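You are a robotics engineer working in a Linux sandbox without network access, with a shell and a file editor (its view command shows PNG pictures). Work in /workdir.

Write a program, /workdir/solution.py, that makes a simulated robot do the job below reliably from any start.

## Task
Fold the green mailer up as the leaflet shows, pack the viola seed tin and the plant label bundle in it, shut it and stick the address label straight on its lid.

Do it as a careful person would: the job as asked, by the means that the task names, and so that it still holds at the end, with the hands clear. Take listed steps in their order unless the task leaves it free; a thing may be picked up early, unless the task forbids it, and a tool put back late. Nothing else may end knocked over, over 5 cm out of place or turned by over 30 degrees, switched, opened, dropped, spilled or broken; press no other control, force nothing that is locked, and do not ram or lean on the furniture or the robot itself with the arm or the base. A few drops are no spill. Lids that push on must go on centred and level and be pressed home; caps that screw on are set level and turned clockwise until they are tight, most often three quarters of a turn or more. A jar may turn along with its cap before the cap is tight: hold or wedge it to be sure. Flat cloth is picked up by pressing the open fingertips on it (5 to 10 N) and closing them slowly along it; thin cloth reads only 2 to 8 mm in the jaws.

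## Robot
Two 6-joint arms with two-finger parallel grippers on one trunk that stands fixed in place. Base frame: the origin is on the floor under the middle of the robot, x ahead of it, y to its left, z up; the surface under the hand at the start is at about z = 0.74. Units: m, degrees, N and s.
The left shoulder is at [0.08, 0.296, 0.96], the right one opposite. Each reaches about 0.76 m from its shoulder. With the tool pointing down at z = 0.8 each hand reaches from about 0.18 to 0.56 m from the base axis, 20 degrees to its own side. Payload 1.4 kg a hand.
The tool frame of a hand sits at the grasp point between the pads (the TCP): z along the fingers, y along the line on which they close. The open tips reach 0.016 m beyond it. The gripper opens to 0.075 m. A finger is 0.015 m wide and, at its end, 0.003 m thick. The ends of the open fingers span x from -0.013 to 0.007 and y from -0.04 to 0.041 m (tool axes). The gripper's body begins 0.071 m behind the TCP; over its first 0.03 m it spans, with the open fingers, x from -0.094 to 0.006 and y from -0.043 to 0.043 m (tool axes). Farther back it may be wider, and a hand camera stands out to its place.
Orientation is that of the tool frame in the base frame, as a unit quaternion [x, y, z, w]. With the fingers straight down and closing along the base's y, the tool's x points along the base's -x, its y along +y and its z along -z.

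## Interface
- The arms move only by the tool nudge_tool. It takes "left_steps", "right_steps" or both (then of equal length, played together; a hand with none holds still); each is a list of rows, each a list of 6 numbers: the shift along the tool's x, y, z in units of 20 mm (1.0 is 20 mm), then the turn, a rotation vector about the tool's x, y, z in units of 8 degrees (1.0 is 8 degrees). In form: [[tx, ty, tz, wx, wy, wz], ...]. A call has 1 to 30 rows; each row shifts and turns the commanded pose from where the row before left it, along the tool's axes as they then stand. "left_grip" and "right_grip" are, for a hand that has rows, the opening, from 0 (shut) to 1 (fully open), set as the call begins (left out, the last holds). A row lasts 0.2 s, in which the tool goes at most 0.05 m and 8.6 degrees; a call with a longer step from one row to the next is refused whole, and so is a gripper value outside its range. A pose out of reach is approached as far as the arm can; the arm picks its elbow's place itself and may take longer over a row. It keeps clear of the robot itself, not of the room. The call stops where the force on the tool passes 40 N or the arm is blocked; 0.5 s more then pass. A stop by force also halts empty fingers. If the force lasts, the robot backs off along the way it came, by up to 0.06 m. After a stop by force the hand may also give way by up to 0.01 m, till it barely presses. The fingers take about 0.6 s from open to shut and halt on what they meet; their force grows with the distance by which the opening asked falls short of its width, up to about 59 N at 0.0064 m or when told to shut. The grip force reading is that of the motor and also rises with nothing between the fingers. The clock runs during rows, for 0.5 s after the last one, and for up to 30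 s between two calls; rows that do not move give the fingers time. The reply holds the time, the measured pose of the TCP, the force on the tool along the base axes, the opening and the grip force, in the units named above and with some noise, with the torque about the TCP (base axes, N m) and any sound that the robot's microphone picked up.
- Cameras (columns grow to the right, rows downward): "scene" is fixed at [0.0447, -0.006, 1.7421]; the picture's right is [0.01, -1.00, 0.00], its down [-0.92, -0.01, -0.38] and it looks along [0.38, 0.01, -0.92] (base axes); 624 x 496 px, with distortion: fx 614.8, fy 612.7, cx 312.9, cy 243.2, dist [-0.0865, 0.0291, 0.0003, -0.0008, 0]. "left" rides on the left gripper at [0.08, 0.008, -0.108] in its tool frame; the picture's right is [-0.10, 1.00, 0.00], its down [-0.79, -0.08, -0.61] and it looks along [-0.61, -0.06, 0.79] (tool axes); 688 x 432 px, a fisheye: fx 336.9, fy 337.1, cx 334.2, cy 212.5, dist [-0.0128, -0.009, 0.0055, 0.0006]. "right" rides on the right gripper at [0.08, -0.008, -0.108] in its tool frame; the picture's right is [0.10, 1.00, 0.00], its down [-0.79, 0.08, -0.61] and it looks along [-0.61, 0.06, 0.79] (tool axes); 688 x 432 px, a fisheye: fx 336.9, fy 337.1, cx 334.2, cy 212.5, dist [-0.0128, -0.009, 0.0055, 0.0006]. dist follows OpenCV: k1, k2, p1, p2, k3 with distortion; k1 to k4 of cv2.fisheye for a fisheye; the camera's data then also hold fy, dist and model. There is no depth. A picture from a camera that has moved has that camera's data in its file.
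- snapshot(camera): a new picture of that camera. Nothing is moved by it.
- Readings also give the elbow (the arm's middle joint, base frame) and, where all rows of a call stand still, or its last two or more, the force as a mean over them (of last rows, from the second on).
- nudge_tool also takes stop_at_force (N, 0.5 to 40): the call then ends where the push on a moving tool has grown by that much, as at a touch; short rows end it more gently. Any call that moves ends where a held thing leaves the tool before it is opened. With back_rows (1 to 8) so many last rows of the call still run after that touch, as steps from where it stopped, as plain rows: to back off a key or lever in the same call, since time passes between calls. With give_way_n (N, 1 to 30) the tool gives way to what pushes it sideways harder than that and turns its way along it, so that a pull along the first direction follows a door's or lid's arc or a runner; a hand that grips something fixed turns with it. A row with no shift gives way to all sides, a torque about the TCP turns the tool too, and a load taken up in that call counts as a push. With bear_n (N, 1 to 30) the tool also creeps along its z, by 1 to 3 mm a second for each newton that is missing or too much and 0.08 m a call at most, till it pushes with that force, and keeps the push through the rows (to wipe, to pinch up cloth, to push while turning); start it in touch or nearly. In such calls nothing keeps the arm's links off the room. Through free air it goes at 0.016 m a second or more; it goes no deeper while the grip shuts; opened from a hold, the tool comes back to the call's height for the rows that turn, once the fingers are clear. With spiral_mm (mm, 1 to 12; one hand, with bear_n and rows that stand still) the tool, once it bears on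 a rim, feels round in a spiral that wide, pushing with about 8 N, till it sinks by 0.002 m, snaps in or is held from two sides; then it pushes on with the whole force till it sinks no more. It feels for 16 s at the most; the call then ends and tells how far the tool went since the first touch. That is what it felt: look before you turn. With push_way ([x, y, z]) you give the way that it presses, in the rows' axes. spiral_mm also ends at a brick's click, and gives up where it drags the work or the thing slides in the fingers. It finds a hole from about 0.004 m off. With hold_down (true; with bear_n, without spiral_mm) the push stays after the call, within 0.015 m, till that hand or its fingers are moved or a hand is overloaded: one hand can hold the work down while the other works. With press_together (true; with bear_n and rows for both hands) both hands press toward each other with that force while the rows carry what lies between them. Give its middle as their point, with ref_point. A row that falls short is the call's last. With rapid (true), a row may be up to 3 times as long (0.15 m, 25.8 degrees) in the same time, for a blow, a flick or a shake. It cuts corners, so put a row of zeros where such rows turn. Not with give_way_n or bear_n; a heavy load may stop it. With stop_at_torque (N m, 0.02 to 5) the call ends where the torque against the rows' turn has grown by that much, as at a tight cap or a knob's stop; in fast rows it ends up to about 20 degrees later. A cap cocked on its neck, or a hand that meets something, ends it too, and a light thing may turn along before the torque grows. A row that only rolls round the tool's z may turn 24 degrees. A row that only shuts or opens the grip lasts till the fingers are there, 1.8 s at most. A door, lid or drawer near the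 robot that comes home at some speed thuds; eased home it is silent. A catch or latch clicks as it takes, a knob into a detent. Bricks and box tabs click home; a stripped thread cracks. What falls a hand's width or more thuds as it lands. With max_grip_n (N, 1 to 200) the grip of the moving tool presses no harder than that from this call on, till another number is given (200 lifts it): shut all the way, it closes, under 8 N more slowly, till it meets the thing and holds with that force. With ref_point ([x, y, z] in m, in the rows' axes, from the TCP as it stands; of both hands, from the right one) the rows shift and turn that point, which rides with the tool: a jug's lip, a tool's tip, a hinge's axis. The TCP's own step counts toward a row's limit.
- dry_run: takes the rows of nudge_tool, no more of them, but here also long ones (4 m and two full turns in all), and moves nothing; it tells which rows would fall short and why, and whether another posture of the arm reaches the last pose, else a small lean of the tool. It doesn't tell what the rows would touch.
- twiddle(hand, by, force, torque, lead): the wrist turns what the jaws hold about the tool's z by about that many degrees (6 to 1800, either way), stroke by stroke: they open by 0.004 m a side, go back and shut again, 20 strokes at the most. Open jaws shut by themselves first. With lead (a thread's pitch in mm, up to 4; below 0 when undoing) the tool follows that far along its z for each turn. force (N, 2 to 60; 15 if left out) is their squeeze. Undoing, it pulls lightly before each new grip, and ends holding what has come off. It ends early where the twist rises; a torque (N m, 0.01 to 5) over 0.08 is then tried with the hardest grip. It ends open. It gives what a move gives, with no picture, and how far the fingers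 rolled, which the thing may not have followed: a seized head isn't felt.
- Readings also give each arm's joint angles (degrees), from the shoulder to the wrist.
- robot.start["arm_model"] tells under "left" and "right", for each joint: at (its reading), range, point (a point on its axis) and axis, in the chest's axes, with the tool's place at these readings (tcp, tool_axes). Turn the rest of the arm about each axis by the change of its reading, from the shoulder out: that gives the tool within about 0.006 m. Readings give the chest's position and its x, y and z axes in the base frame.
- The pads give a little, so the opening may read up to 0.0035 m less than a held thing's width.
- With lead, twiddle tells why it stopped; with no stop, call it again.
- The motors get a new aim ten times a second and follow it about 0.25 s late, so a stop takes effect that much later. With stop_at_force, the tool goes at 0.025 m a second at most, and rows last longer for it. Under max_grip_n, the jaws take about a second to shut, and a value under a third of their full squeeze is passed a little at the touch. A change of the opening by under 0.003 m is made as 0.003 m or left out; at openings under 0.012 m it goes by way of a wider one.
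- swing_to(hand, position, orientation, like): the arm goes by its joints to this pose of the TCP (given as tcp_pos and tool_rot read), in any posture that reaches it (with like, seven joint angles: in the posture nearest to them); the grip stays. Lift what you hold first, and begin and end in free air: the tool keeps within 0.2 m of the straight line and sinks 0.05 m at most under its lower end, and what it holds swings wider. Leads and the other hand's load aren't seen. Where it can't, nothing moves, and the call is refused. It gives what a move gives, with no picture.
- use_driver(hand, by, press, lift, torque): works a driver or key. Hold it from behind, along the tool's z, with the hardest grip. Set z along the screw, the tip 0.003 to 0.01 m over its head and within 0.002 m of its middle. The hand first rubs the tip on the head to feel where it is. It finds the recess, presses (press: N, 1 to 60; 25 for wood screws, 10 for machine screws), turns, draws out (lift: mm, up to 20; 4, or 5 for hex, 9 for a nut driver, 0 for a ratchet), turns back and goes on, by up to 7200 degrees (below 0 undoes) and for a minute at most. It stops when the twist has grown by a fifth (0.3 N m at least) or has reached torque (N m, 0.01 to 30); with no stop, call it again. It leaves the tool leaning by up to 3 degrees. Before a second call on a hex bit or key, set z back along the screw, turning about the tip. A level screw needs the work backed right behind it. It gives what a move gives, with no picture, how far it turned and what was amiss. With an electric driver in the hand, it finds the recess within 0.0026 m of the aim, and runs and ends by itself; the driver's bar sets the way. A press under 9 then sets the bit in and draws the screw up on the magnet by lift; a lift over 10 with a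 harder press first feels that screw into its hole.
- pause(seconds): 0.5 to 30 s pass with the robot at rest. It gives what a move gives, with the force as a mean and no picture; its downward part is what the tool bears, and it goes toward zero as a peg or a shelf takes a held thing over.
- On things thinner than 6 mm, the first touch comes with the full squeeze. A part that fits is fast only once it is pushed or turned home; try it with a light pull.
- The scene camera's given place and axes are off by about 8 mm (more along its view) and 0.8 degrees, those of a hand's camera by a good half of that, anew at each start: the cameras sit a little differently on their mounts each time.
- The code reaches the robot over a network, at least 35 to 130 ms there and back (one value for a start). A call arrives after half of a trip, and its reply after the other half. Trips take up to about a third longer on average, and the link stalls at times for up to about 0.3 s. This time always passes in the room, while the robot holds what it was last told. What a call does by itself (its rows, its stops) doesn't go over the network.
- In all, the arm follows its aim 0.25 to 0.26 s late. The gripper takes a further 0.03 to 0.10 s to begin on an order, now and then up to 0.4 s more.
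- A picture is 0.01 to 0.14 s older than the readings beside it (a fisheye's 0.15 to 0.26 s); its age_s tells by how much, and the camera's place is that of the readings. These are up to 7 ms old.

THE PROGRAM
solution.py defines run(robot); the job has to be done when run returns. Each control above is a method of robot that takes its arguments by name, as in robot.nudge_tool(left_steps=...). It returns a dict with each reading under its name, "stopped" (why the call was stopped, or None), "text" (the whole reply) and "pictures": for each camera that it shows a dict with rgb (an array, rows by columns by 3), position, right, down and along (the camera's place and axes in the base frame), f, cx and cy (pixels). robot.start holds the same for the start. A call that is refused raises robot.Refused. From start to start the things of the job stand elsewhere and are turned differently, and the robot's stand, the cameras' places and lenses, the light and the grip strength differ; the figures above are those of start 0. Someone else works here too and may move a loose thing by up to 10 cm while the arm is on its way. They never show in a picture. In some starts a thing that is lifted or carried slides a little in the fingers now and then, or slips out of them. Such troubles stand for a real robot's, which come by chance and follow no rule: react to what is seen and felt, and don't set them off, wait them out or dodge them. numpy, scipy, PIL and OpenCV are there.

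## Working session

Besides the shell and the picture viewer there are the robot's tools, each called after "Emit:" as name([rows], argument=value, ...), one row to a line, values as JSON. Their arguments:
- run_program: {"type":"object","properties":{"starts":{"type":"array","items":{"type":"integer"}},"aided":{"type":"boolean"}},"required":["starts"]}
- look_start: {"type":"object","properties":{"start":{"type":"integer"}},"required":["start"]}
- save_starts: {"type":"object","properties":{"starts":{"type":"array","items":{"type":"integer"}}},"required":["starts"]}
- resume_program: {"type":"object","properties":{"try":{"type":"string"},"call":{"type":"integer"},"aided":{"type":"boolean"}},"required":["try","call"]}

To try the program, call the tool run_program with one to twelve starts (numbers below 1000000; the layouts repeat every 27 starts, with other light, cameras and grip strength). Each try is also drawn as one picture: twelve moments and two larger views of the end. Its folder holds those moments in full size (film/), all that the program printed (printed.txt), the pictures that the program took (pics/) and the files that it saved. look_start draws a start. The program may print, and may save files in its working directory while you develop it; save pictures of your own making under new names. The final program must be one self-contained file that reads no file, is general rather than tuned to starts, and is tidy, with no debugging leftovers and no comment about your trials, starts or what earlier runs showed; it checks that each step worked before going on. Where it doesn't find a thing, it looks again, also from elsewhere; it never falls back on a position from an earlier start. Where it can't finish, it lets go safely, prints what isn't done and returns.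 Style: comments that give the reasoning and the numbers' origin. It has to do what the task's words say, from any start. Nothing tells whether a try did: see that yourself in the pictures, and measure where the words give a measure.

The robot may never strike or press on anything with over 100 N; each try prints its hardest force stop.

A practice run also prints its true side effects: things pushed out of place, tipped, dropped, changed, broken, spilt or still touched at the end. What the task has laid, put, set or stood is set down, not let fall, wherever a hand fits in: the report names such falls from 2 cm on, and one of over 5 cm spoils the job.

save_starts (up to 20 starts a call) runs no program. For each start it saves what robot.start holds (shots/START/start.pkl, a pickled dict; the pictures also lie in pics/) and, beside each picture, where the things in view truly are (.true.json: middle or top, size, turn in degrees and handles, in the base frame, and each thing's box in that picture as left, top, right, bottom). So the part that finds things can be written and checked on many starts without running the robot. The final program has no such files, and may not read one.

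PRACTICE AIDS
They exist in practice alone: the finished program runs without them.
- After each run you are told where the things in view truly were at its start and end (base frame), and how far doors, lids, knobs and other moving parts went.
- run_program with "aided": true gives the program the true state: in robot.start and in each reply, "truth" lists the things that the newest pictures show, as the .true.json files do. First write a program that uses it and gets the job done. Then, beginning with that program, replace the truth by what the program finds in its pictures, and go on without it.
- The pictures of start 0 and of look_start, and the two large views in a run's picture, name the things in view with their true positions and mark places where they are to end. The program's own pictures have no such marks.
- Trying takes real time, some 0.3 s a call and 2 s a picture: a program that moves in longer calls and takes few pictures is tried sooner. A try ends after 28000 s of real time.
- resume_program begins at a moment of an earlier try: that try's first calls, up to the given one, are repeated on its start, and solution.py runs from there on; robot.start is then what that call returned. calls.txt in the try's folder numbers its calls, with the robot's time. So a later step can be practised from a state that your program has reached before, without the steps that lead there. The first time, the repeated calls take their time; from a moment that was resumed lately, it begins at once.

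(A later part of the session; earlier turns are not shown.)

```bash
cd /workdir && cat src/5_watch.py src/6_survey.py
```

```text
# ---------------------------------------------------------------------------- following the mailer

def misfit(mailer, pictures, reach):
    """Counts the edge points farther than about reach from the model, and the model's points on background."""
    total, dots = 0.0, mailer.dots()
    for picture in pictures:
        match = match_edges(mailer, picture, picture.eye, picture.axes)
        squares = (match.gap / np.where(match.firm, reach, 0.6 * reach)) ** 2
        total += np.where(match.firm, 1, 0.4) @ (squares / (1 + squares)) + 2 * picture.lookup(picture.background, dots).sum()
    return total


def explained(mailer, pictures):
    """The share of the outline in all pictures that the model accounts for."""
    matches = [match_edges(mailer, picture, picture.eye, picture.axes) for picture in pictures]
    hits = np.concatenate([(abs(m.gap) < 3 + m.depth / 250)[m.firm] for m in matches])
    return hits.sum() / max(len(hits), 60)


def refit(before, pictures, expected, locked, unsure=False):
    """Creases just worked on may be anywhere from where they were to beyond where they are
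    expected, and after a mishap any crease may be anywhere. They are scanned through that span,
    and then everything is polished together."""
    if unsure:
        expected = {**before.angles, **expected}
    if before.angles['back'] > 45:  # the upright lid sways at any touch, and its end is far out
        expected = {'lid': before.angles['lid'], **expected}
    doubts = {crease: 20 if crease in expected else 4 for crease in CREASES if crease not in locked}
    spans = {crease: (0, 90) if unsure else sorted((before.angles[crease], expected[crease]))
             for crease in doubts if crease in expected}

    def cost(mailer, reach):
        return misfit(mailer, pictures, reach) + sum(abs(mailer.angles[c] - expected[c]) for c in spans) / 10

    def scan(mailer, reach):
        for crease, (low, high) in spans.items():
            tries = [mailer.with_angles(**{crease: angle}) for angle in np.arange(low - 15, high + 25, 6)]
            mailer = min([mailer] + tries, key=lambda m: cost(m, reach))
        return mailer

    def polish(mailer, reaches):
        mailer = fit_mailer(mailer, pictures, (20, 20, 10), doubts, (0.8, 0.2), reaches).mailer
        # Seen edge-on, a wall could lean inward by any amount, but it never rests beyond upright.
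        return mailer.with_angles(**{wall: min(mailer.angles[wall], 92) for wall in ('front', 'back')})

    starts = [before.with_angles(**expected), before][:1 + (len(spans) > 1)]
    rough = [polish(scan(start, 7), (16, 10, 7)) for start in starts]
    return polish(scan(min(rough, key=lambda m: cost(m, 4)), 3.5), (7, 5, 3, 2))


class Watcher(Rig):
    """Keeps the mailer's pose and crease angles up to date."""

    def __init__(self, robot):
        super().__init__(robot)
        self.locked = set()  # creases that can no longer move, or no longer be seen
        self.expected = {}  # creases worked on since the last look, and where they should be now

    def angles(self, arm):
        """The crease angles, with this arm's side under the left side's names."""
        return {name: self.mailer.angles[arm.own(name)] for name in CREASES if not name.endswith('_r')}

    def lock(self, arm, **angles):
        angles = {arm.own(name): angle for name, angle in angles.items()}
        self.mailer = self.mailer.with_angles(**angles)
        self.locked = self.locked | set(angles)

    def expect(self, arm, **angles):
        self.expected = {**self.expected, **{arm.own(name): angle for name, angle in angles.items()}}

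    def look(self, *more, unsure=False):
        """Refit the mailer to new pictures. An arm that pushes bends unread, so its camera is left out."""
        self.pictures = [self.picture(camera) for camera in ['scene'] + [a.name for a in self.arms if not a.push.any()]]
        self.mailer, self.expected = self.track(self.pictures + list(more), self.expected, unsure), {}

    def confirm(self, arm, *more, **least):
        """Look, and make sure that these creases are folded at least so far."""
        self.look(*more)
        for name, angle in least.items():
            self.check(self.angles(arm)[name] >= angle, f'the crease {arm.own(name)} is at {self.angles(arm)[name]:.0f} degrees')

    def track(self, pictures, expected, unsure):
        mailer = refit(self.mailer, pictures, expected, self.locked, unsure)
        if explained(mailer, pictures) < 0.7:  # it may have been moved: up to 10 cm, and turned
            poses = self.mailer.pose + grid(*[np.arange(-132, 133, 12)] * 2, np.arange(-36, 37, 6))
            moved = Mailer(search_pose(self.mailer.with_angles(**expected), pictures, poses)[0].pose, self.mailer.angles)
            mailer = min(mailer, refit(moved, pictures, expected, self.locked), key=lambda m: misfit(m, pictures, 4))
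        return mailer


# ---------------------------------------------------------------------------- the rest of the table

# patches are the rectangles that one sees from above, outermost first, with their colours. sure
# is the correlation that a clear view of the thing passes and nothing else on the table reaches.
Thing = namedtuple('Thing', 'name length width height sure patches')
TIN = Thing('viola seed tin', 85, 55, 17, 0.66, (
    (105, 75, (0.75, 0.75, 0.78)), (86, 56, (0.65, 0.55, 1.15)), (77, 47, (1.8, 1.85, 1.95)), (66, 24, (1.45, 1.45, 1.65))))
BUNDLE = Thing('plant label bundle', 120, 22, 16, 0.7, (
    (140, 46, (0.85, 0.85, 0.85)), (112, 23, (1.6, 1.5, 1.28)), (43, 23, (1.3, 1.05, 0.6))))
LABEL = Thing('address label', 85, 60, 75, 0.8, ((105, 100, (0.4, 0.45, 0.55)), (85, 60, (1.5, 1.6, 1.8))))
# Brightness, then two colour differences. These count for more, since shadows leave them alone.
OPPONENTS = np.array([[1, 1, 1], [5, 0, -5], [4, -8, 4]], np.float32).T

Sighting = namedtuple('Sighting', 'score frame')


def ticks(span, step):
    count = int(span / step / 2)
    return step * np.arange(-count, count + 1)


def template(thing, step):
    along, across = (ticks(side, step) for side in thing.patches[0][:2])
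    image = np.zeros((len(along), len(across), 3)) + thing.patches[0][2]
    for length, width, colour in thing.patches[1:]:
        cover = np.outer(*(np.clip((side / 2 - abs(t)) / step + 0.5, 0, 1) for side, t in ((length, along), (width, across))))
        image += cover[..., None] * (colour - image)
    return image.astype(np.float32) @ OPPONENTS


def locate(thing, picture, centre, reach, rise=0):
    """The level thing near centre that looks most like it, by correlation from coarse to fine."""
    colours, yaw, z = picture.rgb @ OPPONENTS, 0, TABLE_Z + thing.height + rise
    for step, reach, turns in ((3, reach, ticks(180, 8)), (1, 6, ticks(12, 2)), (0.5, 2, ticks(3, 0.3))):
        model, found = template(thing, step), []
        along, across = (ticks(side + 2 * reach, step) for side in thing.patches[0][:2])
        flat = grid(along, across, [0]).reshape(len(along), len(across), 3)
        for turn in yaw + turns:
            origin, axes = flat_frame(*centre[:2], turn, z)
            points = origin + flat @ axes.T
            view = cv2.remap(colours, picture.pixels(points).astype(np.float32), None, cv2.INTER_LINEAR)
            scores = np.nan_to_num(cv2.matchTemplate(view, model, cv2.TM_CCOEFF_NORMED))
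            row, column = np.unravel_index(scores.argmax(), scores.shape)
            found.append((scores.max(), turn, points[row + len(model) // 2, column + model.shape[1] // 2]))
        score, yaw, centre = max(found, key=lambda f: f[0])
    return Sighting(score, flat_frame(*centre[:2], (yaw + 90) % 180 - 90, z - thing.height))


class Room:
    """A map of the table: its edge, and what stands on it in three classes of height."""

    STEP = 5
    CELLS = np.stack(np.meshgrid(np.arange(110, 820, STEP), np.arange(-620, 620, STEP), TABLE_Z, indexing='ij'), -1)[:, :, 0]

    def __init__(self, pictures):
        """The pictures show the flat blank, which counts as bare table."""
        self.times_bare = sum(self.shown(picture, picture.table | picture.mailer) for picture in pictures)
        bare = ndimage.binary_opening(sum(self.shown(picture, picture.table) for picture in pictures) >= 2, iterations=4)
        hull = cv2.convexHull(cv2.findNonZero(bare.astype(np.uint8)))
        self.top = cv2.fillConvexPoly(np.zeros(bare.shape, np.uint8), hull, 1) > 0
        self.outside = self.distances(self.top)
        self.places, self.obstacles = {}, {}

    def shown(self, picture, mask):
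        """The cells that show within a mask, slivers aside."""
        return picture.lookup(cv2.morphologyEx(mask.astype(np.uint8), cv2.MORPH_OPEN, np.ones((7, 7))), self.CELLS).astype(int)

    def distances(self, inside):
        """From that region to each cell; negative within."""
        if not inside.any():
            return np.full(inside.shape, 1000.0)
        return self.STEP * (ndimage.distance_transform_edt(~inside) - ndimage.distance_transform_edt(inside) - 0.5 + inside)

    def under(self, thing, length, width, shift=0):
        if thing not in self.places:
            return np.zeros_like(self.top)
        origin, axes = self.places[thing]
        return (abs((self.CELLS - origin) @ axes - shift * X)[..., :2] < (length / 2, width / 2)).all(-1)

    def update(self, pictures):
        self.times_bare += sum(self.shown(picture, picture.table) for picture in pictures)
        covered = ndimage.binary_opening((self.times_bare < 2) & (self.outside < -10), iterations=2)
        feeder = self.distances(self.under(LABEL, 130, 122, 37))  # it stands behind and under the label
        low = covered | self.under(TIN, TIN.length, TIN.width) | self.under(BUNDLE, BUNDLE.length, BUNDLE.width)
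        # The table shows again behind what lies flat, but not behind a standing leaflet.
        tall = ndimage.binary_propagation(self.CELLS[..., 0] > 780, mask=covered & (feeder > 35)) & covered
        self.obstacles = {25: self.distances(low), LABEL.height: feeder, 400: self.distances(tall)}

    def lookup(self, field, points):
        cells = np.rint((points[..., :2] - self.CELLS[0, 0, :2]) / self.STEP).astype(int)
        return field[np.clip(cells[..., 0], 0, len(field) - 1), np.clip(cells[..., 1], 0, field.shape[1] - 1)]

    def clearance(self, points, credit=0):
        """From each point to the nearest obstacle. All but the low ones may be credited with more."""
        fields = self.lookup(np.stack(list(self.obstacles.values()), -1), points)
        heights = np.array(list(self.obstacles))
        return (np.maximum(fields, points[..., 2:] - TABLE_Z - heights + credit) + credit * (heights > 25)).min(-1)


class Surveyor(Watcher):
    """Knows where the loose things lie."""

    def __init__(self, robot):
        super().__init__(robot)
        self.room, self.pictures = None, []
        self.loose = [TIN, BUNDLE, LABEL]

    def hand_for(self, thing):
        return self.right if thing is LABEL else self.left

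    def notice(self, thing, pictures, reach=None):
        """Note where the thing is, from the first picture that shows it: within reach of where it
        was, or else anywhere on its hand's side of the table."""
        centre = self.room.places[thing][0] if reach else self.hand_for(thing).mirror @ vec(430, 270, 0)
        for picture in pictures:
            if picture.arm in (None, self.hand_for(thing)):
                sighting = locate(thing, picture, centre, reach or 330)
                if sighting.score > thing.sure:
                    self.room.places[thing] = sighting.frame
                    return True
        return False

    def search(self, thing):
        """Look from one place after another, high enough to pass over the open lid's wings."""
        arm = self.hand_for(thing)
        for x, y in ((260, 340), (420, 330), (500, 420), (330, 480), (480, 270), (260, 200)):
            self.go(arm, To(vec(x, y, 200), leaning(25 * (x > 400), 0)), frame=flat_frame(0, 0, 0), gap=OPEN, stride=35, still=1)
            if self.notice(thing, [self.picture(arm.name), self.picture('scene')]):
                return
        raise Trouble(f'the {thing.name} was not found')

    def survey(self):
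        pictures = self.calibrate()
        self.room, self.pictures = Room(pictures), pictures[-1:]
        for thing in self.loose:
            if not self.notice(thing, sorted(pictures[::-1], key=lambda picture: picture.fisheye)[:10]):
                self.search(thing)
                self.park(self.hand_for(thing))
        self.room.update(self.pictures)

    def hover(self, thing, approach):
        """Bring the hand over the thing and look again just before touching it: it may have been moved."""
        arm = self.hand_for(thing)
        for _ in range(4):
            origin, axes = self.room.places[thing]
            approach((origin, axes))
            if not self.notice(thing, [self.picture(arm.name)], 140):
                self.search(thing)
            elif norm(self.room.places[thing][0] - origin) < 15 and abs(self.room.places[thing][1][:, 0] @ axes[:, 1]) < 0.17:
                new = self.room.places[thing]
                return new[0], new[1] @ about(Z, 180 * (new[1][:, 0] @ axes[:, 0] < 0))
        raise Trouble(f'the {thing.name} could not be made out from close by')
```

```bash
cd /workdir && sed -n 1,250p src/7_fold.py
```

```text
# ---------------------------------------------------------------------------- folding

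PAD = vec(5, OPEN / 2, 16)  # the front corner of the outer finger's pad, with the jaws open
READY = To(vec(-20, 195, 120), leaning(10, -25))  # beside the mailer, with all of it in view
OVERLOOK = To(vec(-15, 180, 190), leaning(0, -25, -90))  # from there the front wall is not seen edge-on
SIDE_HOLD = To(vec(-15, 89.5, 30), leaning(40, 0))  # leaning well clear of the upright lid


def finger(offset):
    """The end of the finger that stands this far out along the closing line."""
    return vec(-3, offset, 16)


def jaws_on(panel, u, v, approach, flip=1, **angles):
    """Jaws on a panel's point, coming from a given direction."""
    return spot(panel, u, v, **angles), pointing(-unit(approach), -flip * facing(panel, **angles))


def flap_in_line(parent, approach, **angles):
    """The angle at which a side flap of that panel points along the approach."""
    return np.degrees(np.arctan2(approach @ facing(parent, **angles), approach[1]))


class Holder(Surveyor):
    """Holding the mailer still, and shifting it."""

    def stand_by(self, arms, place):
        """Near the chest, or when much turned, the mailer's own frame would be a poor guide."""
        x, y, yaw = self.mailer.pose
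        frame = flat_frame(max(x, 350), y, np.clip(yaw, -15, 15))
        self.move({arm: [place._replace(push=0)] for arm in arms}, frame=frame, stride=35)
        for arm in arms:
            if norm(self.at(arm, frame=frame) - place.point) > 6:  # the count of the command has gone astray
                self.settle(arm)
                self.go(arm, place, frame=frame)

    def ready(self, *arms):
        self.stand_by(arms, READY)

    def side_views(self, *arms):
        """Pictures from above the side walls; the hands end ready."""
        self.ready(*arms)
        self.stand_by(arms, OVERLOOK)
        pictures = [self.picture(arm.name) for arm in arms]
        self.ready(*arms)
        return pictures

    def pin(self, arm, u, v, turn, force, gap=41, via=()):
        """Press the card on the table with both fingertips; one alone would let it swivel."""
        if arm.push.any():
            self.unpin(arm)
        self.go(arm, *via, To(vec(u, v, 28), turn), gap=gap, stride=30)
        self.go(arm, To(vec(u, v, 11)), To(vec(u, v, 3), rows=3), To(push=-force * Z, rows=5))
        self.look()
        self.check(norm(self.at(arm)[:2] - (u, v)) < 20, 'the mailer was not under the hand')

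    def unpin(self, arm, *then):
        self.go(arm, To(push=0), To(self.aimed_at(arm) + 24 * Z), *then)

    def hold_floor(self, arm, u=8, v=33, turn=leaning(34, -6), gap=41):
        """In over the side, between the ears, leaning away from the upright lid."""
        self.pin(arm, u, v, turn, 13, gap, via=[To(vec(-30, 150, 100), turn), To(vec(u - 28, v, 90))])

    def leave_floor(self, arm):
        self.unpin(arm, To(vec(-20, 45, 90)), To(vec(-25, 150, 105)))
        self.ready(arm)

    def grip_side(self, arm):
        """Pinch a finished side wall, which is 9 mm thick."""
        self.go(arm, To(SIDE_HOLD.point + vec(-40, 0, 70), SIDE_HOLD.turn), gap=36, stride=30)
        self.go(arm, To(SIDE_HOLD.point + vec(-10, 0, 30)), SIDE_HOLD, stride=12, still=1)
        self.pinch(arm, 40, between=(6, 13))

    def hold_side(self, arm):
        self.grip_side(arm)
        self.go(arm, To(push=-14 * Z))
        self.look()

    def leave_side(self, arm):
        point = self.at(arm)
        self.go(arm, To(point + 3 * Z, push=0, rows=3))
        self.go(arm, To(rows=2), To(vec(point[0] - 30, point[1], 95)), gap=30)
        self.ready(arm)

    def slide(self, arm, pose):
        """Move the tray by a side wall."""
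        self.stand_by([self.other(arm)], READY._replace(point=READY.point + norm(pose[:2] - self.mailer.pose[:2]) * Y))
        self.grip_side(arm)
        point, turn = arm.local(arm.true_pose(arm.q), self.mailer.frame, TIP)
        self.mailer = Mailer(pose, self.mailer.angles)
        self.go(arm, To(point + 2 * Z, turn), stride=15, still=1)
        self.leave_side(arm)
        self.ready(self.other(arm))
        self.look()

    def drag(self, grip, lean, pose):
        """Slide the blank under a fingertip on each side. It trails, so the hands go a little farther."""
        (origin, axes), goal = self.mailer.frame, flat_frame(*pose)
        ends = {arm: arm.mirror @ axes.T @ (goal[0] + goal[1] @ arm.mirror @ grip - origin) for arm in self.arms}
        rows = 4 + int(max(norm(end - grip) for end in ends.values()) / 12)
        turn = leaning(lean, -20, -80)
        self.move({arm: [To(grip + vec(0, 30, 80), turn), To(grip + 30 * Z)] for arm in ends}, gap=0, stride=35)
        self.move({arm: [To(grip + 11 * Z), To(grip + 3 * Z, rows=2), To(push=-6 * Z)] for arm in ends})
        self.move({arm: [To(push=3.5 * unit(end - grip) - 6 * Z),
                         To(end + 7 * unit(end - grip) + 3 * Z, arm.mirror @ axes.T @ goal[1] @ arm.mirror @ turn, rows=rows),
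                         To(rows=2), To(end + 3 * Z, push=-4 * Z), To(push=0), To(end + 40 * Z)] for arm, end in ends.items()})
        self.mailer = Mailer(pose, self.mailer.angles)
        self.ready(*self.arms)
        self.look()

    def ways_to_shift(self):
        """Each is a method and its arguments, to which the new pose is to be added."""
        finished = [(Holder.slide, arm) for arm in self.arms if arm.own('outer') in self.locked]
        back = self.mailer.angles['back']
        grips = [(vec(0, 135, 0), lean) for lean in (0, 18) if lean or back < 60]
        grips += [(vec(82, 112, 0), lean) for lean in (0, 18) if back < 8]
        return finished or [(Holder.drag, *grip) for grip in grips]


class Folder(Holder):
    """The folds. Card springs back to about 0.6 of the farthest it was held for 15 s, so each
    crease is taken far past its place and held there."""

    def prise(self, arm, panel, u, edge, lean, shares, farthest, thrust, lift):
        """Card that lies flat cannot be pinched. Pushed against its cut edge, a pad has friction
        enough to lift it and set a first fold. shares say how the creases split that fold."""
        helper = self.other(arm)
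        bearing = helper.push[2] * Z
        self.go(arm, To(vec(u, edge + 30, 90)), To(vec(u, edge + 10, 30), leaning(lean, -14, 15)), tip=PAD, gap=OPEN, stride=30)
        self.go(arm, To(vec(u, edge + 4, 7)), To(vec(u, edge + 4, -1), push=-2 * Z, rows=3), tip=PAD, still=1)
        self.expect(arm, **{name: 0.45 * share * farthest for name, share in shares.items()})
        # The fingertip may stick on the table short of the edge; too hard a push makes it jump over.
        for force in (3, 5, 7, 9):
            self.move({arm: [To(vec(u, edge - 3, -1), push=vec(0, -force, -2.5), rows=3)],
                       helper: [To(push=bearing - force / 3 * Y, rows=3)]}, tip=PAD, still=1)
            if self.at(arm, PAD)[1] < edge - 1 - 0.45 * force:  # the arm bends 0.45 mm a newton unread
                break
        self.mark(f'edge{force}')
        self.move({arm: [To(push=vec(0, -thrust, -2), rows=3)], helper: [To(push=bearing - thrust / 2 * Y, rows=3)]}, tip=PAD)
        # From 30 degrees on friction matters less and less, and the thrust fades.
        slopes = np.arange(0, farthest + 1, 7)
        thrusts = thrust * np.interp(slopes, (35, 80), (1, 0.3))
        self.move({arm: [To(spot(panel, u, edge, 0, **{name: share * a for name, share in shares.items()}) - 3 * Z,
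                            push=about(X, a) @ vec(0, -t, lift), rows=1) for a, t in zip(slopes, thrusts)],
                   helper: [To(push=bearing - t * np.cos(np.radians(a)) / 2 * Y, rows=1) for a, t in zip(slopes, thrusts)]},
                  tip=PAD)
        self.mark('prised')
        self.move({arm: [To(self.at(arm, PAD) + vec(0, 20, 12), push=0), To(vec(u, edge + 25, 85))],
                   helper: [To(push=bearing, rows=2)]}, tip=PAD)
        self.look()

    def edge_height(self, arm, panel, u, edge):
        return spot(panel, u, edge, 0, **self.angles(arm))[2]

    def prise_up(self, arm, panel, u, edge, *how):
        """Until a finger fits under the edge."""
        for shift in (0, -6, 6, 0):
            if self.edge_height(arm, panel, u, edge) < 14:
                self.prise(arm, panel, u + shift, edge, *how)
        self.check(self.edge_height(arm, panel, u, edge) >= 14, f'the {arm.own(panel)} flap would not lift')

    def grip_flap(self, arm, grip, edge, squeeze, gap=24):
        """Bring the lower finger in under the edge of a prised flap, then pinch it."""
        lower = TIP - gap / 2 * np.sign(grip.turn[2, 1]) * Y
        under = vec(edge[0], edge[1] + 3, max(edge[2] - 12, 7))
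        end = grip.point + grip.turn @ (lower - TIP)
        self.go(arm, To(under + vec(0, 22, 45), grip.turn), To(under + vec(0, 10, 5)), tip=lower, gap=gap)
        self.go(arm, To(under), To(np.r_[end[:2], max(end[2], 6)]), tip=lower, stride=8, still=1)
        self.pinch(arm, squeeze, grip._replace(rows=3))

    def grip_raised(self, arm, grip, squeeze, gap, away, middle):
        """Along the fingers onto a flap that stands clear of the table. It need not lie in line
        with them: the jaws pass on both sides of its middle and bend it into line as they shut."""
        _, closing, fingers = grip.turn.T
        astride = grip.point + closing * (closing @ (middle - grip.point))
        self.go(arm, To(astride - away * fingers, grip.turn), gap=gap)
        self.go(arm, To(astride), stride=11, still=1)
        self.pinch(arm, squeeze, grip._replace(rows=3))

    def let_go(self, arm, gap, away):
        point, turn = arm.local(arm.aim, self.mailer.frame, TIP)
        self.go(arm, To(rows=2), To(point - away * turn[:, 2]), gap=gap)

    # ------------------------------------------------------------------------ back and front walls

    @staticmethod
    def on_wing(wall, push=None, slant=-0.1, lid=-3):
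        """Jaws on the lid's wing, whose crease turns as the wall rises so that the wrist need not."""
        angles, approach = dict(back=wall, lid=lid), unit(vec(slant, 0.8, 0.6))
        return To(*jaws_on('wing', 170, 102, approach, wing=flap_in_line('lid', approach, **angles), **angles), push)

    def grip_wing(self, arm, squeeze=22):
        now = self.angles(arm)
        self.grip_raised(arm, self.on_wing(now['back'], slant=0, lid=now['lid']), squeeze, 41, 75, spot('wing', 175, 118, **now))
        return now['back']

    def lift_back_wall(self, arm):
        """By the lid's wing, which is a long lever: 3.3 N there yields the wall's crease."""
        helper, wall = self.other(arm), self.angles(arm)['back']
        if wall > 35:
            return
        if wall < 8 and self.edge_height(arm, 'wing', 178, 133.7) < 14:
            self.pin(helper, 150, 40, leaning(15, -25, -90), 18, gap=30, via=[To(vec(60, 100, 90))])
            self.prise_up(arm, 'wing', 178, 133.7, 15, dict(wing=1), 77, 13, 4)
        self.pin(helper, 5, 45, leaning(22, -8, -90), 17, gap=0)
        if wall < 8:
            self.grip_flap(arm, self.on_wing(0, lid=0), spot('wing', 175, 133.7, 0, **self.angles(arm)), 22)
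        else:
            self.grip_wing(arm)
        self.expect(arm, back=48, wing=12)
        self.go(arm, *[self.on_wing(a, min(3.3, a / 4) * facing('back', back=a)) for a in np.linspace(wall, 98, 14)[1:]],
                stride=10)
        self.hold_still(arm, 8)
        self.go(arm, *[self.on_wing(a, (a - 56) / 13 * facing('back', back=a)) for a in np.linspace(98, 56, 6)])
        self.let_go(arm, 45, 60)
        self.unpin(helper, To(vec(-10, 120, 80)))
        self.ready(*self.arms)
        self.confirm(arm, back=30)

    def overfold_back_wall(self, arm):
        """The lid comes down over the floor, so the helper holds its own side flap. The push goes
        downward as soon as it can, which keeps the blank from turning."""
        def pressing(wall, share=1.0):
            across = 3.3 * facing('back', back=wall)
            down = -3.5 / max(0.58, abs(np.cos(np.radians(wall)))) * Z
            return self.on_wing(wall, share * (across + np.clip((wall - 95) / 25, 0, 1) * (down - across)), slant=0)

        helper = self.other(arm)
        self.pin(helper, 10, 140, leaning(12, -30), 17, gap=0)
        wall = self.grip_wing(arm)
        self.expect(arm, back=88, lid=4, wing=-4, back_ear=-15, back_ear_r=-15)
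        self.go(arm, *[pressing(a, min(1, (a - wall) / 40)) for a in np.linspace(wall, 166, 17)[1:]], stride=10, still=1)
        self.hold_still(arm, 20)
        self.go(arm, *[pressing(a, (a - 98) / 68) for a in np.linspace(166, 98, 10)])
        self.let_go(arm, 45, 60)
        self.unpin(helper)
        self.ready(*self.arms)
        self.confirm(arm, back=78)

    @staticmethod
    def on_ear(wall, flip=1, slant=0.0):
        approach = unit(vec(slant, 0.8, 0.6))
        return To(*jaws_on('front_ear', -88, 108, approach, flip, front=wall,
                           front_ear=flap_in_line('front', approach, front=wall)))

    def grip_ear(self, arm, *how):
        now = self.angles(arm)
        self.grip_raised(arm, self.on_ear(now['front'], *how), 50, 38, 55, spot('front_ear', -88, 122, **now))
        return now['front']
```

```bash
cd /workdir && sed -n 250,490p src/7_fold.py
```

```text
    def lift_front_wall(self, arm):
        """By its ear. The wrist's roll ends at 104 degrees."""
        wall = self.angles(arm)['front']
        if wall < 15:
            self.grip_flap(arm, self.on_ear(0), spot('front_ear', -85, 138, 0, **self.angles(arm)), 50)
        else:
            self.grip_ear(arm)
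        self.expect(arm, front=50, front_ear=25)
        self.go(arm, *[self.on_ear(a, slant=max(0, a - 80) / 200) for a in np.linspace(wall, 104, 14)[1:]], stride=10, still=1)
        self.hold_still(arm, 0.5)
        self.go(arm, *[self.on_ear(a) for a in np.linspace(90, 56, 5)])
        self.let_go(arm, 34, 55)
        self.confirm(arm, front=35)

    def fold_front_wall(self, arm):
        """Once it is lifted, the same hold with the hand half a turn back takes the wall as far as it goes."""
        helper = self.other(arm)
        if self.angles(arm)['front'] < 15 and self.edge_height(arm, 'front_ear', -78, 138) < 14:
            self.pin(helper, -76, 108, leaning(16, -20, -90), 14, gap=26)  # in line with the thrust
            self.prise_up(arm, 'front_ear', -78, 138, 10, dict(front_ear=1), 77, 10, 2.5)
            self.unpin(helper)
        self.hold_floor(helper, 18, 40, leaning(27, 0), OPEN)
        if self.angles(arm)['front'] < 35:
            self.lift_front_wall(arm)
        wall = self.grip_ear(arm, -1, -0.15)
        self.expect(arm, front=85, front_ear=0)
        self.go(arm, *[self.on_ear(a, -1, -0.15) for a in np.linspace(wall, 160, 14)[1:]], stride=10, still=1)
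        self.hold_still(arm, 20)
        self.go(arm, *[self.on_ear(a, -1, -0.15) for a in np.linspace(160, 97, 8)[1:]])
        self.let_go(arm, 45, 60)
        self.ready(arm)
        self.leave_floor(helper)
        self.confirm(arm, *self.side_views(*self.arms), front=72)

    # ------------------------------------------------------------------------ ears

    def fold_ear(self, arm, wall):
        """Sweep the ear round with the shut fingertips until it nearly lies on its wall."""
        ear, lean = wall + '_ear', min(self.angles(arm)[wall], 82)  # the first touch pushes the wall out
        u, turn, farthest, force = (78.5, leaning(38, -25), 168, 2.5) if wall == 'back' else (-78.5, leaning(0, -22), 152, 2)

        def behind(angle, share=0.0, radius=34, off=5):
            angles = {wall: lean, ear: angle}
            return To(spot(ear, u, EAR_V + radius, -off, **angles), turn, share * force * facing(ear, **angles))

        first = min(-15, self.angles(arm)[ear])  # the wall's overfold has bent it back
        outside = behind(first, 0, 75, 12)
        self.go(arm, To(outside.point + 50 * Z, turn), outside, behind(first, 0, 34, 12), gap=0)
        self.expect(arm, **{wall: 72, ear: 95})
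        self.go(arm, *[behind(a, 1) for a in np.linspace(10, farthest, 15)], still=1)
        self.mark(ear)
        self.wait(15)
        clear = behind(80, 0, 34, 25)
        self.go(arm, *[behind(a, (a - 90) / 75) for a in np.linspace(farthest, 90, 5)], clear,
                To(clear.point + vec(-20 * (u > 0), 30, 50)))
        self.confirm(arm, *self.side_views(arm), **{ear: 78})

    def fold_ears(self, arm):
        self.hold_floor(self.other(arm))
        for wall in ('front', 'back'):
            if self.angles(arm)[wall + '_ear'] < 78:
                self.fold_ear(arm, wall)
        self.leave_floor(self.other(arm))

    # ------------------------------------------------------------------------ side walls

    def seat_front_wall(self, arm):
        """A folded crease stays anywhere within some 20 degrees, and the ears' sweep pushed it out."""
        def outside(wall, force=0):
            return To(spot('front', -98.5, 62, -5, front=wall), leaning(15, -20), force * X)

        start = outside(min(75, self.angles(arm)['front']) - 25)
        self.expect(arm, front=86)
        self.go(arm, To(start.point + vec(0, 30, 60), start.turn), start, outside(80, 1), outside(95, 2), gap=0, still=1)
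        self.mark('seat')
        self.go(arm, To(start.point + 10 * X, push=0), To(start.point + vec(0, 40, 60)), READY)

    def seat_back_wall(self, arm):
        """By the wing, and a little short of upright, which keeps the wing out of the side flap's way."""
        now = self.angles(arm)
        self.grip_wing(arm, 50)
        if now['wing'] > 8:
            self.expect(arm, wing=-4)
            self.go(arm, *[self.on_wing(now['back'], 0, slant, now['lid']) for slant in (0.25, 0.5, 0.65)], stride=6, still=1)
            self.hold_still(arm, 8)
        self.expect(arm, back=83)
        self.go(arm, self.on_wing(91, facing('back', back=91), 0.1, 4), stride=6, still=2)
        self.mark('seat')
        self.go(arm, self.on_wing(83, 0, 0.1, 5), stride=6)
        self.let_go(arm, 30, 70)
        self.ready(arm)

    def push_lid_back(self, arm):
        """Once a side wall holds the back wall, a push on the wing bends both it and the lid backward."""
        now = self.angles(arm)

        def before(share, force, off=4):
            angles = dict(back=88, lid=now['lid'] - share * (now['lid'] + 22), wing=now['wing'] - share * (now['wing'] + 25))
            return To(spot('wing', 170, 116, THICKNESS + off, **angles), leaning(28, -22), -force * facing('wing', **angles))

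        start = before(0, 0, 20)
        self.go(arm, To(start.point + vec(-15, 25, 55), start.turn), start, gap=0)
        self.expect(arm, lid=-2, wing=-6)
        self.go(arm, *[before(share, 5 * share) for share in np.linspace(0.2, 1, 5)], still=1)
        self.mark('lid')
        self.wait(8)
        self.go(arm, before(0.5, 0), To(vec(20, 135, 130)), READY)

    def make_way(self, arm):
        """The ears only lie level, under the side wall's fold, while their walls are near upright.
        And the side flap, which reaches to u = 50, has to rise in front of the wing."""
        for _ in range(3):
            now, fixed = self.angles(arm), self.other(arm).own('outer') in self.locked
            in_the_way = spot('wing', 173, 133.7, **now)[0] < 54
            needs = [(self.seat_front_wall, now['front'] < 84 and not fixed),
                     (self.seat_back_wall, (now['back'] < 80 or in_the_way) and not fixed),
                     (self.push_lid_back, in_the_way and fixed)]
            if not any(needed for _, needed in needs):
                return
            for remedy, needed in needs:
                if needed:
                    remedy(arm)
            self.look()

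    def raise_side(self, arm):
        """Curl the rim up, pinch it and stand the whole flap up, which folds the outer wall's foot."""
        def on_rim(outer, curl, force=0):
            angles = dict(outer=outer, top=curl / 2, inner=curl / 2)
            point, turn = jaws_on('inner', 0, 200, folded('inner', angles)[1][:, 1], **angles)
            return To(point, turn @ about(Y, -22), force * facing('outer', **angles))

        # The two creases at the wall's top are half as stiff as its foot's, so they take most of it.
        self.prise_up(arm, 'inner', -6, RIM_V, 22, dict(outer=0.16, top=0.42, inner=0.42), 84, 8, 2.2)
        now = self.angles(arm)
        if self.edge_height(arm, 'inner', 0, RIM_V) > 42:
            outer, curl = now['outer'], min(now['top'] + now['inner'], 110 - now['outer'])
            grip = on_rim(outer, curl)._replace(point=spot('inner', 0, 200, **now))
            self.grip_raised(arm, grip, 30, 38, 50, spot('inner', 0, 210, **now))
        else:
            outer, curl, grip = 0, 36, on_rim(0, 36)
            self.go(arm, To(vec(-8, 245, 70), grip.turn), To(vec(-8, 245, 30)), To(vec(-8, 235, 9)), To(vec(0, 203, 9), rows=3),
                    tip=TIP - 19 * np.sign(grip.turn[2, 1]) * Y, gap=38)
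            self.go(arm, grip._replace(rows=3), still=1)
            self.pinch(arm, 30)
        self.expect(arm, outer=38, top=10, inner=8, wing=now['wing'])
        self.go(arm, *[on_rim(outer + t * (88 - outer), np.interp(t, [0, 0.57, 1], [curl, 0.4 * curl, 6]), 2)
                       for t in np.linspace(0, 1, 12)[1:]], still=1)
        self.hold_still(arm, 0.5)
        self.go(arm, *[on_rim(a, 12) for a in (75, 62, 52)])
        self.let_go(arm, 50, 50)
        self.confirm(arm, outer=30)

    def roll_side(self, arm):
        """The inner finger pushes the flap upright and bends it over; then the jaws straddle the wall,
        slide down it and squeeze it double, and a push down clicks the tabs into the floor."""
        def behind(outer, curl, force=3):
            angles = dict(outer=outer, top=curl - 15, inner=15)
            return To(spot('inner', 0, INNER_V + 18, -3, **angles), leaning(31, -28), force * facing('inner', **angles))

        now = self.angles(arm)
        curl = np.clip(now['top'] + now['inner'] - 10, 17, 90)
        start = behind(min(50, now['outer'] + 4), curl)
        self.go(arm, To(start.point + vec(0, 45, 50), start.turn), To(start.point + vec(0, 30, -5)),
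                To(start.point + vec(0, 5, -3)), tip=finger(-26.5), gap=49.5)
        self.expect(arm, outer=90, top=82, inner=98)
        self.go(arm, *[behind(a, curl + 3) for a in (55, 70, 85, 92)], *[behind(92, a, 5.5) for a in np.linspace(curl, 105, 6)[1:]],
                tip=finger(-26.5), still=1)
        self.mark('arc')
        self.go(arm, To(vec(0, 94, 48), leaning(31, -20), vec(0, -1, -3), 3), tip=finger(18), gap=36, still=1)
        self.go(arm, To(vec(0, 95, 24), leaning(31, -6), vec(0, -1, -2), 4), To(vec(0, 95, 17), leaning(31, 0), 0, 2),
                tip=finger(18), still=1)
        self.mark('down')
        for squeeze in (12, 12, 18):
            self.go(arm, To(vec(0, 90, 15), rows=3), gap=0, still=5)
            self.mark('squeezed')
            # A hard squeeze locks the layers by friction. Jaws that have jammed do not take a new limit.
            self.go(arm, gap=0, squeeze=squeeze, still=2)
            for force in (10, 16, 22):
                if arm.squeeze < 25 and self.sounds.count('click') < 2:
                    self.go(arm, To(vec(0, 90, 14), push=-force * Z, rows=2), still=1)
                    self.mark(force)
            if self.sounds.count('click') >= 2:
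                break
            self.go(arm, To(push=0))
            self.go(arm, To(rows=2), To(vec(0, 90, 18)), gap=12.5)
        self.leave_side(arm)

    def press_side(self, arm):
        """Tabs that have caught but not clicked go home under a push on the wall's inner top edge."""
        top = vec(-8, 87.5, 63)
        self.go(arm, To(top + vec(-15, 30, 50), leaning(20, -5, -90)), To(top + 12 * Z), gap=0)
        self.go(arm, To(top, rows=3))
        for force in (12, 20):
            self.go(arm, To(push=-force * Z, rows=4), still=1)
            self.mark(f'press{force}')
        self.unpin(arm, To(top + vec(-20, 60, 50)))
        self.ready(arm)

    def lock_side(self, arm):
        def standing():
            now = self.angles(arm)
            return now['outer'] > 80 and now['top'] + now['inner'] > 160

        self.sounds = ''
        if not standing():
            self.roll_side(arm)
        if self.sounds.count('click') < 2:
            self.confirm(arm, *self.side_views(arm))
            self.check(standing(), f'the {arm.name} wall sprang open again')
            self.press_side(arm)
            self.check('click' in self.sounds, f'the tabs of the {arm.name} wall did not click')
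        self.lock(arm, outer=90, top=82, inner=98, front_ear=90, back_ear=90)

    def fold_side(self, arm):
        helper = self.other(arm)
        if self.angles(arm)['outer'] < 22 and min(self.angles(arm)[ear] for ear in ('front_ear', 'back_ear')) < 65:
            self.fold_ears(arm)
        if helper.own('outer') in self.locked:
            self.hold_side(helper)
        else:
            self.hold_floor(helper)
        if self.angles(arm)['outer'] < 30:
            self.make_way(arm)
            self.raise_side(arm)
        if self.angles(arm)['outer'] < 70:
            self.make_way(arm)
        if helper.own('outer') not in self.locked:  # on the floor it would be in the way
            self.pin(helper, 0, 130, leaning(32, -12), 12, via=[To(vec(-25, 40, 90)), To(vec(-25, 130, 90))])
        self.lock_side(arm)
        if helper.own('outer') in self.locked:
            self.leave_side(helper)
        else:
            self.unpin(helper)
            self.ready(helper)
        self.look()
```

```bash
cd /workdir && cat src/8_pack.py src/9_label.py
```

```text
# ---------------------------------------------------------------------------- packing and shutting

# The fingers thicken to 15 mm at the rim's height and the upright lid leaves the wrist little
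# room. So the tin goes to the back with the hand leaning away from the lid, and the bundle before it.
BERTHS = {TIN: (vec(15, -10, 0), 14), BUNDLE: (vec(-25, -5, 0), -3)}
GRIP_HEIGHT = 7  # of the fingertips above the thing's underside
LANE = 265  # the v at which a hand, turned any way, passes the lid's wing

Grip = namedtuple('Grip', 'thing frame point turn pitch')


class Packer(Folder):
    """From the finished tray to the shut box."""

    def __init__(self, robot):
        super().__init__(robot)
        self.grip = None

    def grip_for(self, thing, frame):
        """The most nearly upright grip across a thing that is in reach and clear of the mailer."""
        arm, card = self.left, self.mailer.dots()
        options = []
        for pitch, roll, flip in grid((0, 10, 20, 35), (0, -12, 12, -24, 24), (0, 180)):
            turn = about(Z, flip) @ about(X, roll) @ leaning(pitch, 0)
            q = arm.joints_at(To(GRIP_HEIGHT * Z, turn), frame)
            centres, radii = arm.balls(q)
            room = (np.minimum(norm(centres[:, None] - card).min(1), self.room.clearance(centres)) - radii).min()
            room = min(room, arm.chest_room(chest_guards(*arm.told_pose(q))))
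            spare = min(leeway(q).min(), leeway(arm.joints_at(To(-85 * turn[:, 2], turn), frame)).min() + 8)
            cost = pitch + 1.2 * abs(roll) + 5 * max(0, 14 - spare) + 3 * max(0, 15 - room) - spare / 10
            options.append((cost, Grip(thing, frame, GRIP_HEIGHT * Z, turn, pitch)))
        return min(options, key=lambda option: option[0])[1]

    def by_the_lane(self, end, turn, height):
        """A way for the left hand round the lid's wing; it turns while it is well clear."""
        start = self.at(self.left)
        if norm((end - start)[:2]) < 40 and norm(rotvec_of(self.mailer.frame[1] @ turn @ self.left.aim[1].T)) < 0.5:
            return []
        return [To(vec(start[0], max(start[1], LANE), height)), To(vec(end[0], max(end[1], LANE), height), turn)]

    def carrier(self):
        """The hand that has a thing in it. The pads give a little, so the opening reads up to 3.5 mm short."""
        if self.grip and (self.grip.thing is LABEL or abs(self.left.gap + 1 - self.grip.thing.width) < 4):
            return self.hand_for(self.grip.thing)
        return None

    def put_back(self):
        """Set down what is in the hand where it was taken from."""
        arm, grip = self.carrier(), self.grip
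        self.go(arm, To(grip.point + 100 * Z, grip.turn), To(grip.point + 15 * Z), To(grip.point, rows=4), frame=grip.frame)
        self.go(arm, To(rows=3), To(grip.point - 70 * grip.turn[:, 2]), frame=grip.frame, gap=min(OPEN, arm.gap + 20))
        self.grip = None

    def pick(self, thing):
        arm, gap, grips = self.left, min(OPEN, thing.width + 22), []

        def approach(frame):
            grips.append(self.grip_for(thing, frame))
            origin, axes = self.mailer.frame
            turn = axes.T @ frame[1] @ grips[-1].turn
            above = (frame[0] - origin) @ axes + GRIP_HEIGHT * Z - 90 * turn[:, 2]
            self.go(arm, *self.by_the_lane(above, turn, 105), To(above, turn), gap=gap, stride=35, still=1)

        frame = self.hover(thing, approach)
        grip = grips[-1]._replace(frame=frame)
        # With a sideways lean, one open finger hangs lower than the other.
        low = max(GRIP_HEIGHT, 2 + gap / 2 * abs(grip.turn[2, 1]))
        self.go(arm, To(low * Z - 25 * grip.turn[:, 2], grip.turn), To(low * Z, rows=4), frame=frame, still=1)
        self.go(arm, To(GRIP_HEIGHT * Z, rows=3), frame=frame, gap=0, squeeze=25, still=4)
        self.mark('gripped')
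        self.grip = grip
        self.check(self.carrier(), f'the jaws missed the {thing.name}')

    def stow(self, thing, pitch):
        """It is carried just high enough to pass over what lies about, and lifted beside the tray."""
        arm, (berth, lean) = self.left, BERTHS[thing]
        turn = about(Y, -lean) @ leaning(0, -pitch, -90)
        # The lower edge of the tilted thing meets the floor first.
        seat = berth + (THICKNESS + GRIP_HEIGHT + thing.width / 2 * abs(np.sin(np.radians(lean)))) * Z
        above, beside = seat + 72 * about(Y, -lean) @ Z, vec(-10, 195, 44)
        start = self.at(arm)
        if start[1] > 110 or start[0] > 60:
            self.go(arm, To(vec(*start[:2], max(start[2], 44))), *self.by_the_lane(beside, turn, 44), To(beside, turn), stride=25)
            self.go(arm, To(beside + 41 * Z))
        self.go(arm, To(above, turn), stride=25, still=1)
        self.mark('above')
        self.go(arm, To(0.2 * above + 0.8 * seat), To(seat - 1 * Z, rows=4), stride=10, still=1)
        self.mark('seated')
        self.check(self.carrier(), f'the {thing.name} slipped from the jaws')
        self.go(arm, gap=thing.width + 5.5, still=3)
        self.grip = None
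        if thing is TIN:  # it now lies under the rear finger, and the front one can push it home
            self.go(arm, To(vec(-4, berth[1], 13), rows=4), tip=finger(-21), gap=42, still=1)
            self.mark('pushed')
            self.go(arm, To(vec(-10, berth[1], 16)), tip=finger(-21))
        self.go(arm, To(above + 15 * Z), stride=12, still=1)

    def pack(self, thing):
        arm = self.left
        if not self.carrier():
            self.place_for(Packer.stow, [(thing, 10)], reaching_in=True)
            self.pick(thing)
        self.stow(thing, self.grip.pitch)
        origin, axes = self.mailer.frame
        sighting = locate(thing, self.picture(arm.name), origin + axes @ BERTHS[thing][0], 35, THICKNESS)
        self.mark(f'score {sighting.score:.2f} {(sighting.frame[0] - origin) @ axes}')
        self.go(arm, To(vec(-20, 150, 110)))
        self.ready(arm)
        self.look()
        self.check(sighting.score > 0.4, f'the {thing.name} does not show in the tray')
        self.loose.remove(thing)
        del self.room.places[thing]

    def fold_tuck(self, arm, farthest=145):
        """Pinched from the side and rolled over its crease; a push would only shut the lid."""
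        self.hold_side(self.other(arm))
        now, approach = self.angles(arm), unit(vec(0.02, 1, 0.25))

        def on_tuck(angle, away=0):
            angles = dict(back=now['back'], lid=now['lid'], tuck=angle)
            point, turn = jaws_on('tuck', TUCK_U + 33, 55, approach, -1, **angles)
            # Beyond a right angle, a push on the flap no longer bends the lid.
            return To(point + away * approach, turn, np.interp(angle, (85, 115), (0, 7)) * facing('tuck', **angles))

        halfway = To(vec(20, 180, 230), pointing(-unit(vec(0, 1, 1.2)), -X))
        # The wrist's roll ends short of an unfolded flap, so the jaws begin 20 degrees on.
        first = max(20, now['tuck'])
        self.go(arm, halfway, on_tuck(now['tuck'], 60)._replace(turn=on_tuck(first).turn), gap=44, stride=30)
        self.go(arm, To(on_tuck(now['tuck']).point), stride=12, still=1)
        self.pinch(arm, 40, on_tuck(first)._replace(rows=4))
        self.expect(arm, lid=4, tuck=70)
        self.go(arm, *[on_tuck(a) for a in np.linspace(first, farthest, 14)[1:]], still=1)
        self.hold_still(arm, 15)
        self.go(arm, *[on_tuck(a) for a in np.linspace(farthest, 0.58 * farthest, 7)[1:]])
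        self.go(arm, To(rows=2), on_tuck(0.58 * farthest, 60), gap=26)
        self.go(arm, halfway._replace(point=vec(0, 200, 190)), READY, stride=30)
        self.leave_side(self.other(arm))
        self.confirm(arm, tuck=52)

    def fold_wing(self, arm):
        self.hold_side(self.other(arm))
        now = self.angles(arm)

        def behind(angle, share=1.0, off=4):
            # The lid gives some degrees under the push.
            angles = dict(back=now['back'], lid=now['lid'] + 4 * share * np.cos(np.radians(angle)), wing=angle)
            return To(spot('wing', 166, WING_V + 40, -off, **angles), leaning(np.interp(angle, (0, 150), (-5, 38)), -50),
                      4 * share * facing('wing', **angles))

        start, clear = behind(min(0, now['wing']), 0, 16), behind(85, 0, 20).point
        self.go(arm, To(vec(10, 200, 140), start.turn), To(start.point + vec(0, 45, 30)), start, gap=0)
        self.expect(arm, wing=98)
        self.go(arm, *[behind(a) for a in np.linspace(8, 158, 16)], still=1)
        self.mark('wing')
        self.wait(15)
        self.go(arm, *[behind(a, (a - 90) / 70) for a in np.linspace(158, 90, 5)], To(clear, push=0), To(clear + vec(-10, 70, 30)),
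                READY)
        self.leave_side(self.other(arm))
        self.confirm(arm, wing=82)

    def tuck_in(self, arm):
        """The flap only clears the front wall when bent beyond 106 degrees. One fingertip presses on
        it and so brings the lid down; the other then comes on the lid, and the fork holds the corner bent."""
        now = self.angles(arm)

        def on_tuck(lid, tuck, lean, force=0, off=0, rows=2):
            return To(spot('tuck', TUCK_U + 25, 10, -off, back=now['back'], lid=max(lid, now['lid']), tuck=tuck),
                      leaning(lean, -10, -90), -force * Z, rows)

        def front(gap):
            return vec(3, -gap / 2 - 1, 16)

        lid, tuck = now['lid'], now['tuck']
        self.go(arm, To(vec(0, 170, 220), leaning(6, -10, -90)), on_tuck(lid, tuck, 6, 0, 35, None), on_tuck(lid, tuck, 6, 0, 8),
                tip=front(40), gap=40, stride=30)
        self.expect(arm, lid=74, tuck=101)
        self.go(arm, on_tuck(lid, tuck, 6), on_tuck(lid, max(tuck, 88), 6, 3), on_tuck(lid + 2, 100, 6, 6),
                on_tuck(lid + 7, 108, 6, 8.5), tip=front(40), still=1)
        self.mark('press')
        self.go(arm, *[on_tuck(max(a, lid + 10), *rest) for a, *rest in ((20, 108, 6, 7), (32, 103, 6, 5), (43, 100, 8, 4))],
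                tip=front(40), still=1)
        self.mark('43')
        self.go(arm, on_tuck(48, 120, 17, 3.5, rows=3), tip=front(28), gap=28, still=2)
        self.mark('fork')
        self.go(arm, on_tuck(60, 120, 26, 3, rows=3), tip=front(28), still=1)
        self.mark('60')
        self.go(arm, on_tuck(74, 118, 34, 3, rows=3), tip=front(28), still=1)
        self.mark('in')
        self.go(arm, To(self.at(arm) + vec(-3, 0, 8), push=0, rows=3), gap=55, still=1)
        self.go(arm, To(self.aimed_at(arm) + vec(-10, 0, 70)), READY)
        self.confirm(arm, lid=64)

    def press_lid(self, arm):
        """The flap's friction on the front wall then keeps it shut."""
        def on_lid(lid, force=0, off=0, rows=None):
            return To(spot('lid', TUCK_U - 20, 10, -off, back=90, lid=lid), leaning(8, -5), -force * Z, rows)

        lid = self.angles(arm)['lid'] + self.angles(arm)['back'] - 90
        self.go(arm, on_lid(lid, off=50), on_lid(lid, off=8), gap=0)
        self.expect(arm, lid=91, tuck=88)
        self.go(arm, on_lid(90, 3, rows=6), on_lid(90, 10, rows=3), still=1)
        self.mark('pressed')
        self.wait(10)
        self.go(arm, on_lid(90), on_lid(90, off=60), READY)
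        self.confirm(arm, lid=86)

    def shut(self, arm):
        if self.angles(arm)['lid'] < 64:
            self.tuck_in(arm)
        self.press_lid(arm)
        self.lock(arm, wing=90, wing_r=90, tuck=88)


# ---------------------------------------------------------------------------- the label

LABEL_PLACE = vec(-1, 19, 61)  # on the shut lid as the leaflet shows it, in the right hand's mirrored frame


def on_label(lean):
    """The right hand's jaws, one above the other, for a label that lies along u."""
    return leaning(lean, 0, -90)


class Labeller(Packer):

    def peel(self):
        """Pinch the end that hangs over the feeder and lift the label off from that end."""
        arm, end = self.right, vec(-LABEL.length / 2, 0, LABEL.height)

        def approach(frame):
            self.go(arm, To(end + vec(-60, 0, 60), on_label(42)), frame=frame, gap=34, stride=35, still=1)

        frame = self.hover(LABEL, approach)
        self.go(arm, To(end + vec(-30, 0, 4), on_label(42)), To(end + vec(15, 0, 2)), frame=frame, stride=10, still=1)
        self.pinch(arm, 20, between=(-1, 2))
        self.grip = Grip(LABEL, frame, end + vec(15, 0, 2), on_label(42), 42)
        self.go(arm, *[To(end + vec(u, 0, z)) for u, z in ((12, 15), (7, 40), (-8, 80), (-28, 100))], frame=frame, stride=10, still=1)

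    def lay(self, free=70):
        """The far end touches first; the rest is lowered about it, so that it cannot land askew."""
        arm = self.right

        def held(slope, lean, off=-1):
            reach = free * vec(np.cos(np.radians(slope)), 0, -np.sin(np.radians(slope)))
            return To(LABEL_PLACE + LABEL.length / 2 * X - reach + off * Z, on_label(lean))

        self.go(arm, To(vec(0, 150, 175), on_label(50)), held(37, 58, 45), held(37, 58, 12), stride=25, still=1)
        self.mark('over')
        self.go(arm, held(37, 58), stride=4, still=1)
        self.mark('touch')
        self.go(arm, held(28, 60), held(18, 62), held(10, 62), held(4, 62), stride=4, still=1)
        self.mark('down')

    def let_go_of_label(self):
        """The glue holds on to the lower finger, so the left hand pins the label meanwhile."""
        middle = MIRROR @ LABEL_PLACE + vec(12, 4, 0)
        self.go(self.left, To(vec(20, 120, 160), leaning(-5, -30, -90)), To(middle + 40 * Z), To(middle + 8 * Z), gap=0)
        self.go(self.left, To(middle, rows=3), To(push=-8 * Z, rows=3))
        self.mark('pinned')
        start = self.aimed_at(self.right) + 6 * on_label(62)[:, 1] * np.sign(on_label(62)[2, 1])
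        self.go(self.right, To(start, rows=2), gap=12, still=2)
        self.grip = None
        self.go(self.right, To(start - 35 * X), stride=4)
        self.mark('out')
        self.go(self.right, To(start + vec(-40, 20, 40)), READY)
        self.unpin(self.left, READY)

    def rub_label(self):
        arm = self.right
        for u, v in ((15, 18), (15, -18), (33, 0), (-10, 0), (-33, 0), (-33, -20), (-33, 20)):
            point = LABEL_PLACE + vec(u, v, 0)
            self.go(arm, To(point + 18 * Z, leaning(12, -10)), To(point, rows=4), To(push=-5 * Z, rows=2), To(rows=1),
                    To(point + 18 * Z, push=0, rows=2), gap=0)
        self.ready(arm)

    def stick(self):
        self.lay()
        self.let_go_of_label()
        self.rub_label()

    def label(self):
        if not self.carrier():
            self.place_for(Labeller.stick, [()])
            self.peel()
        self.stick()
        self.look()
```

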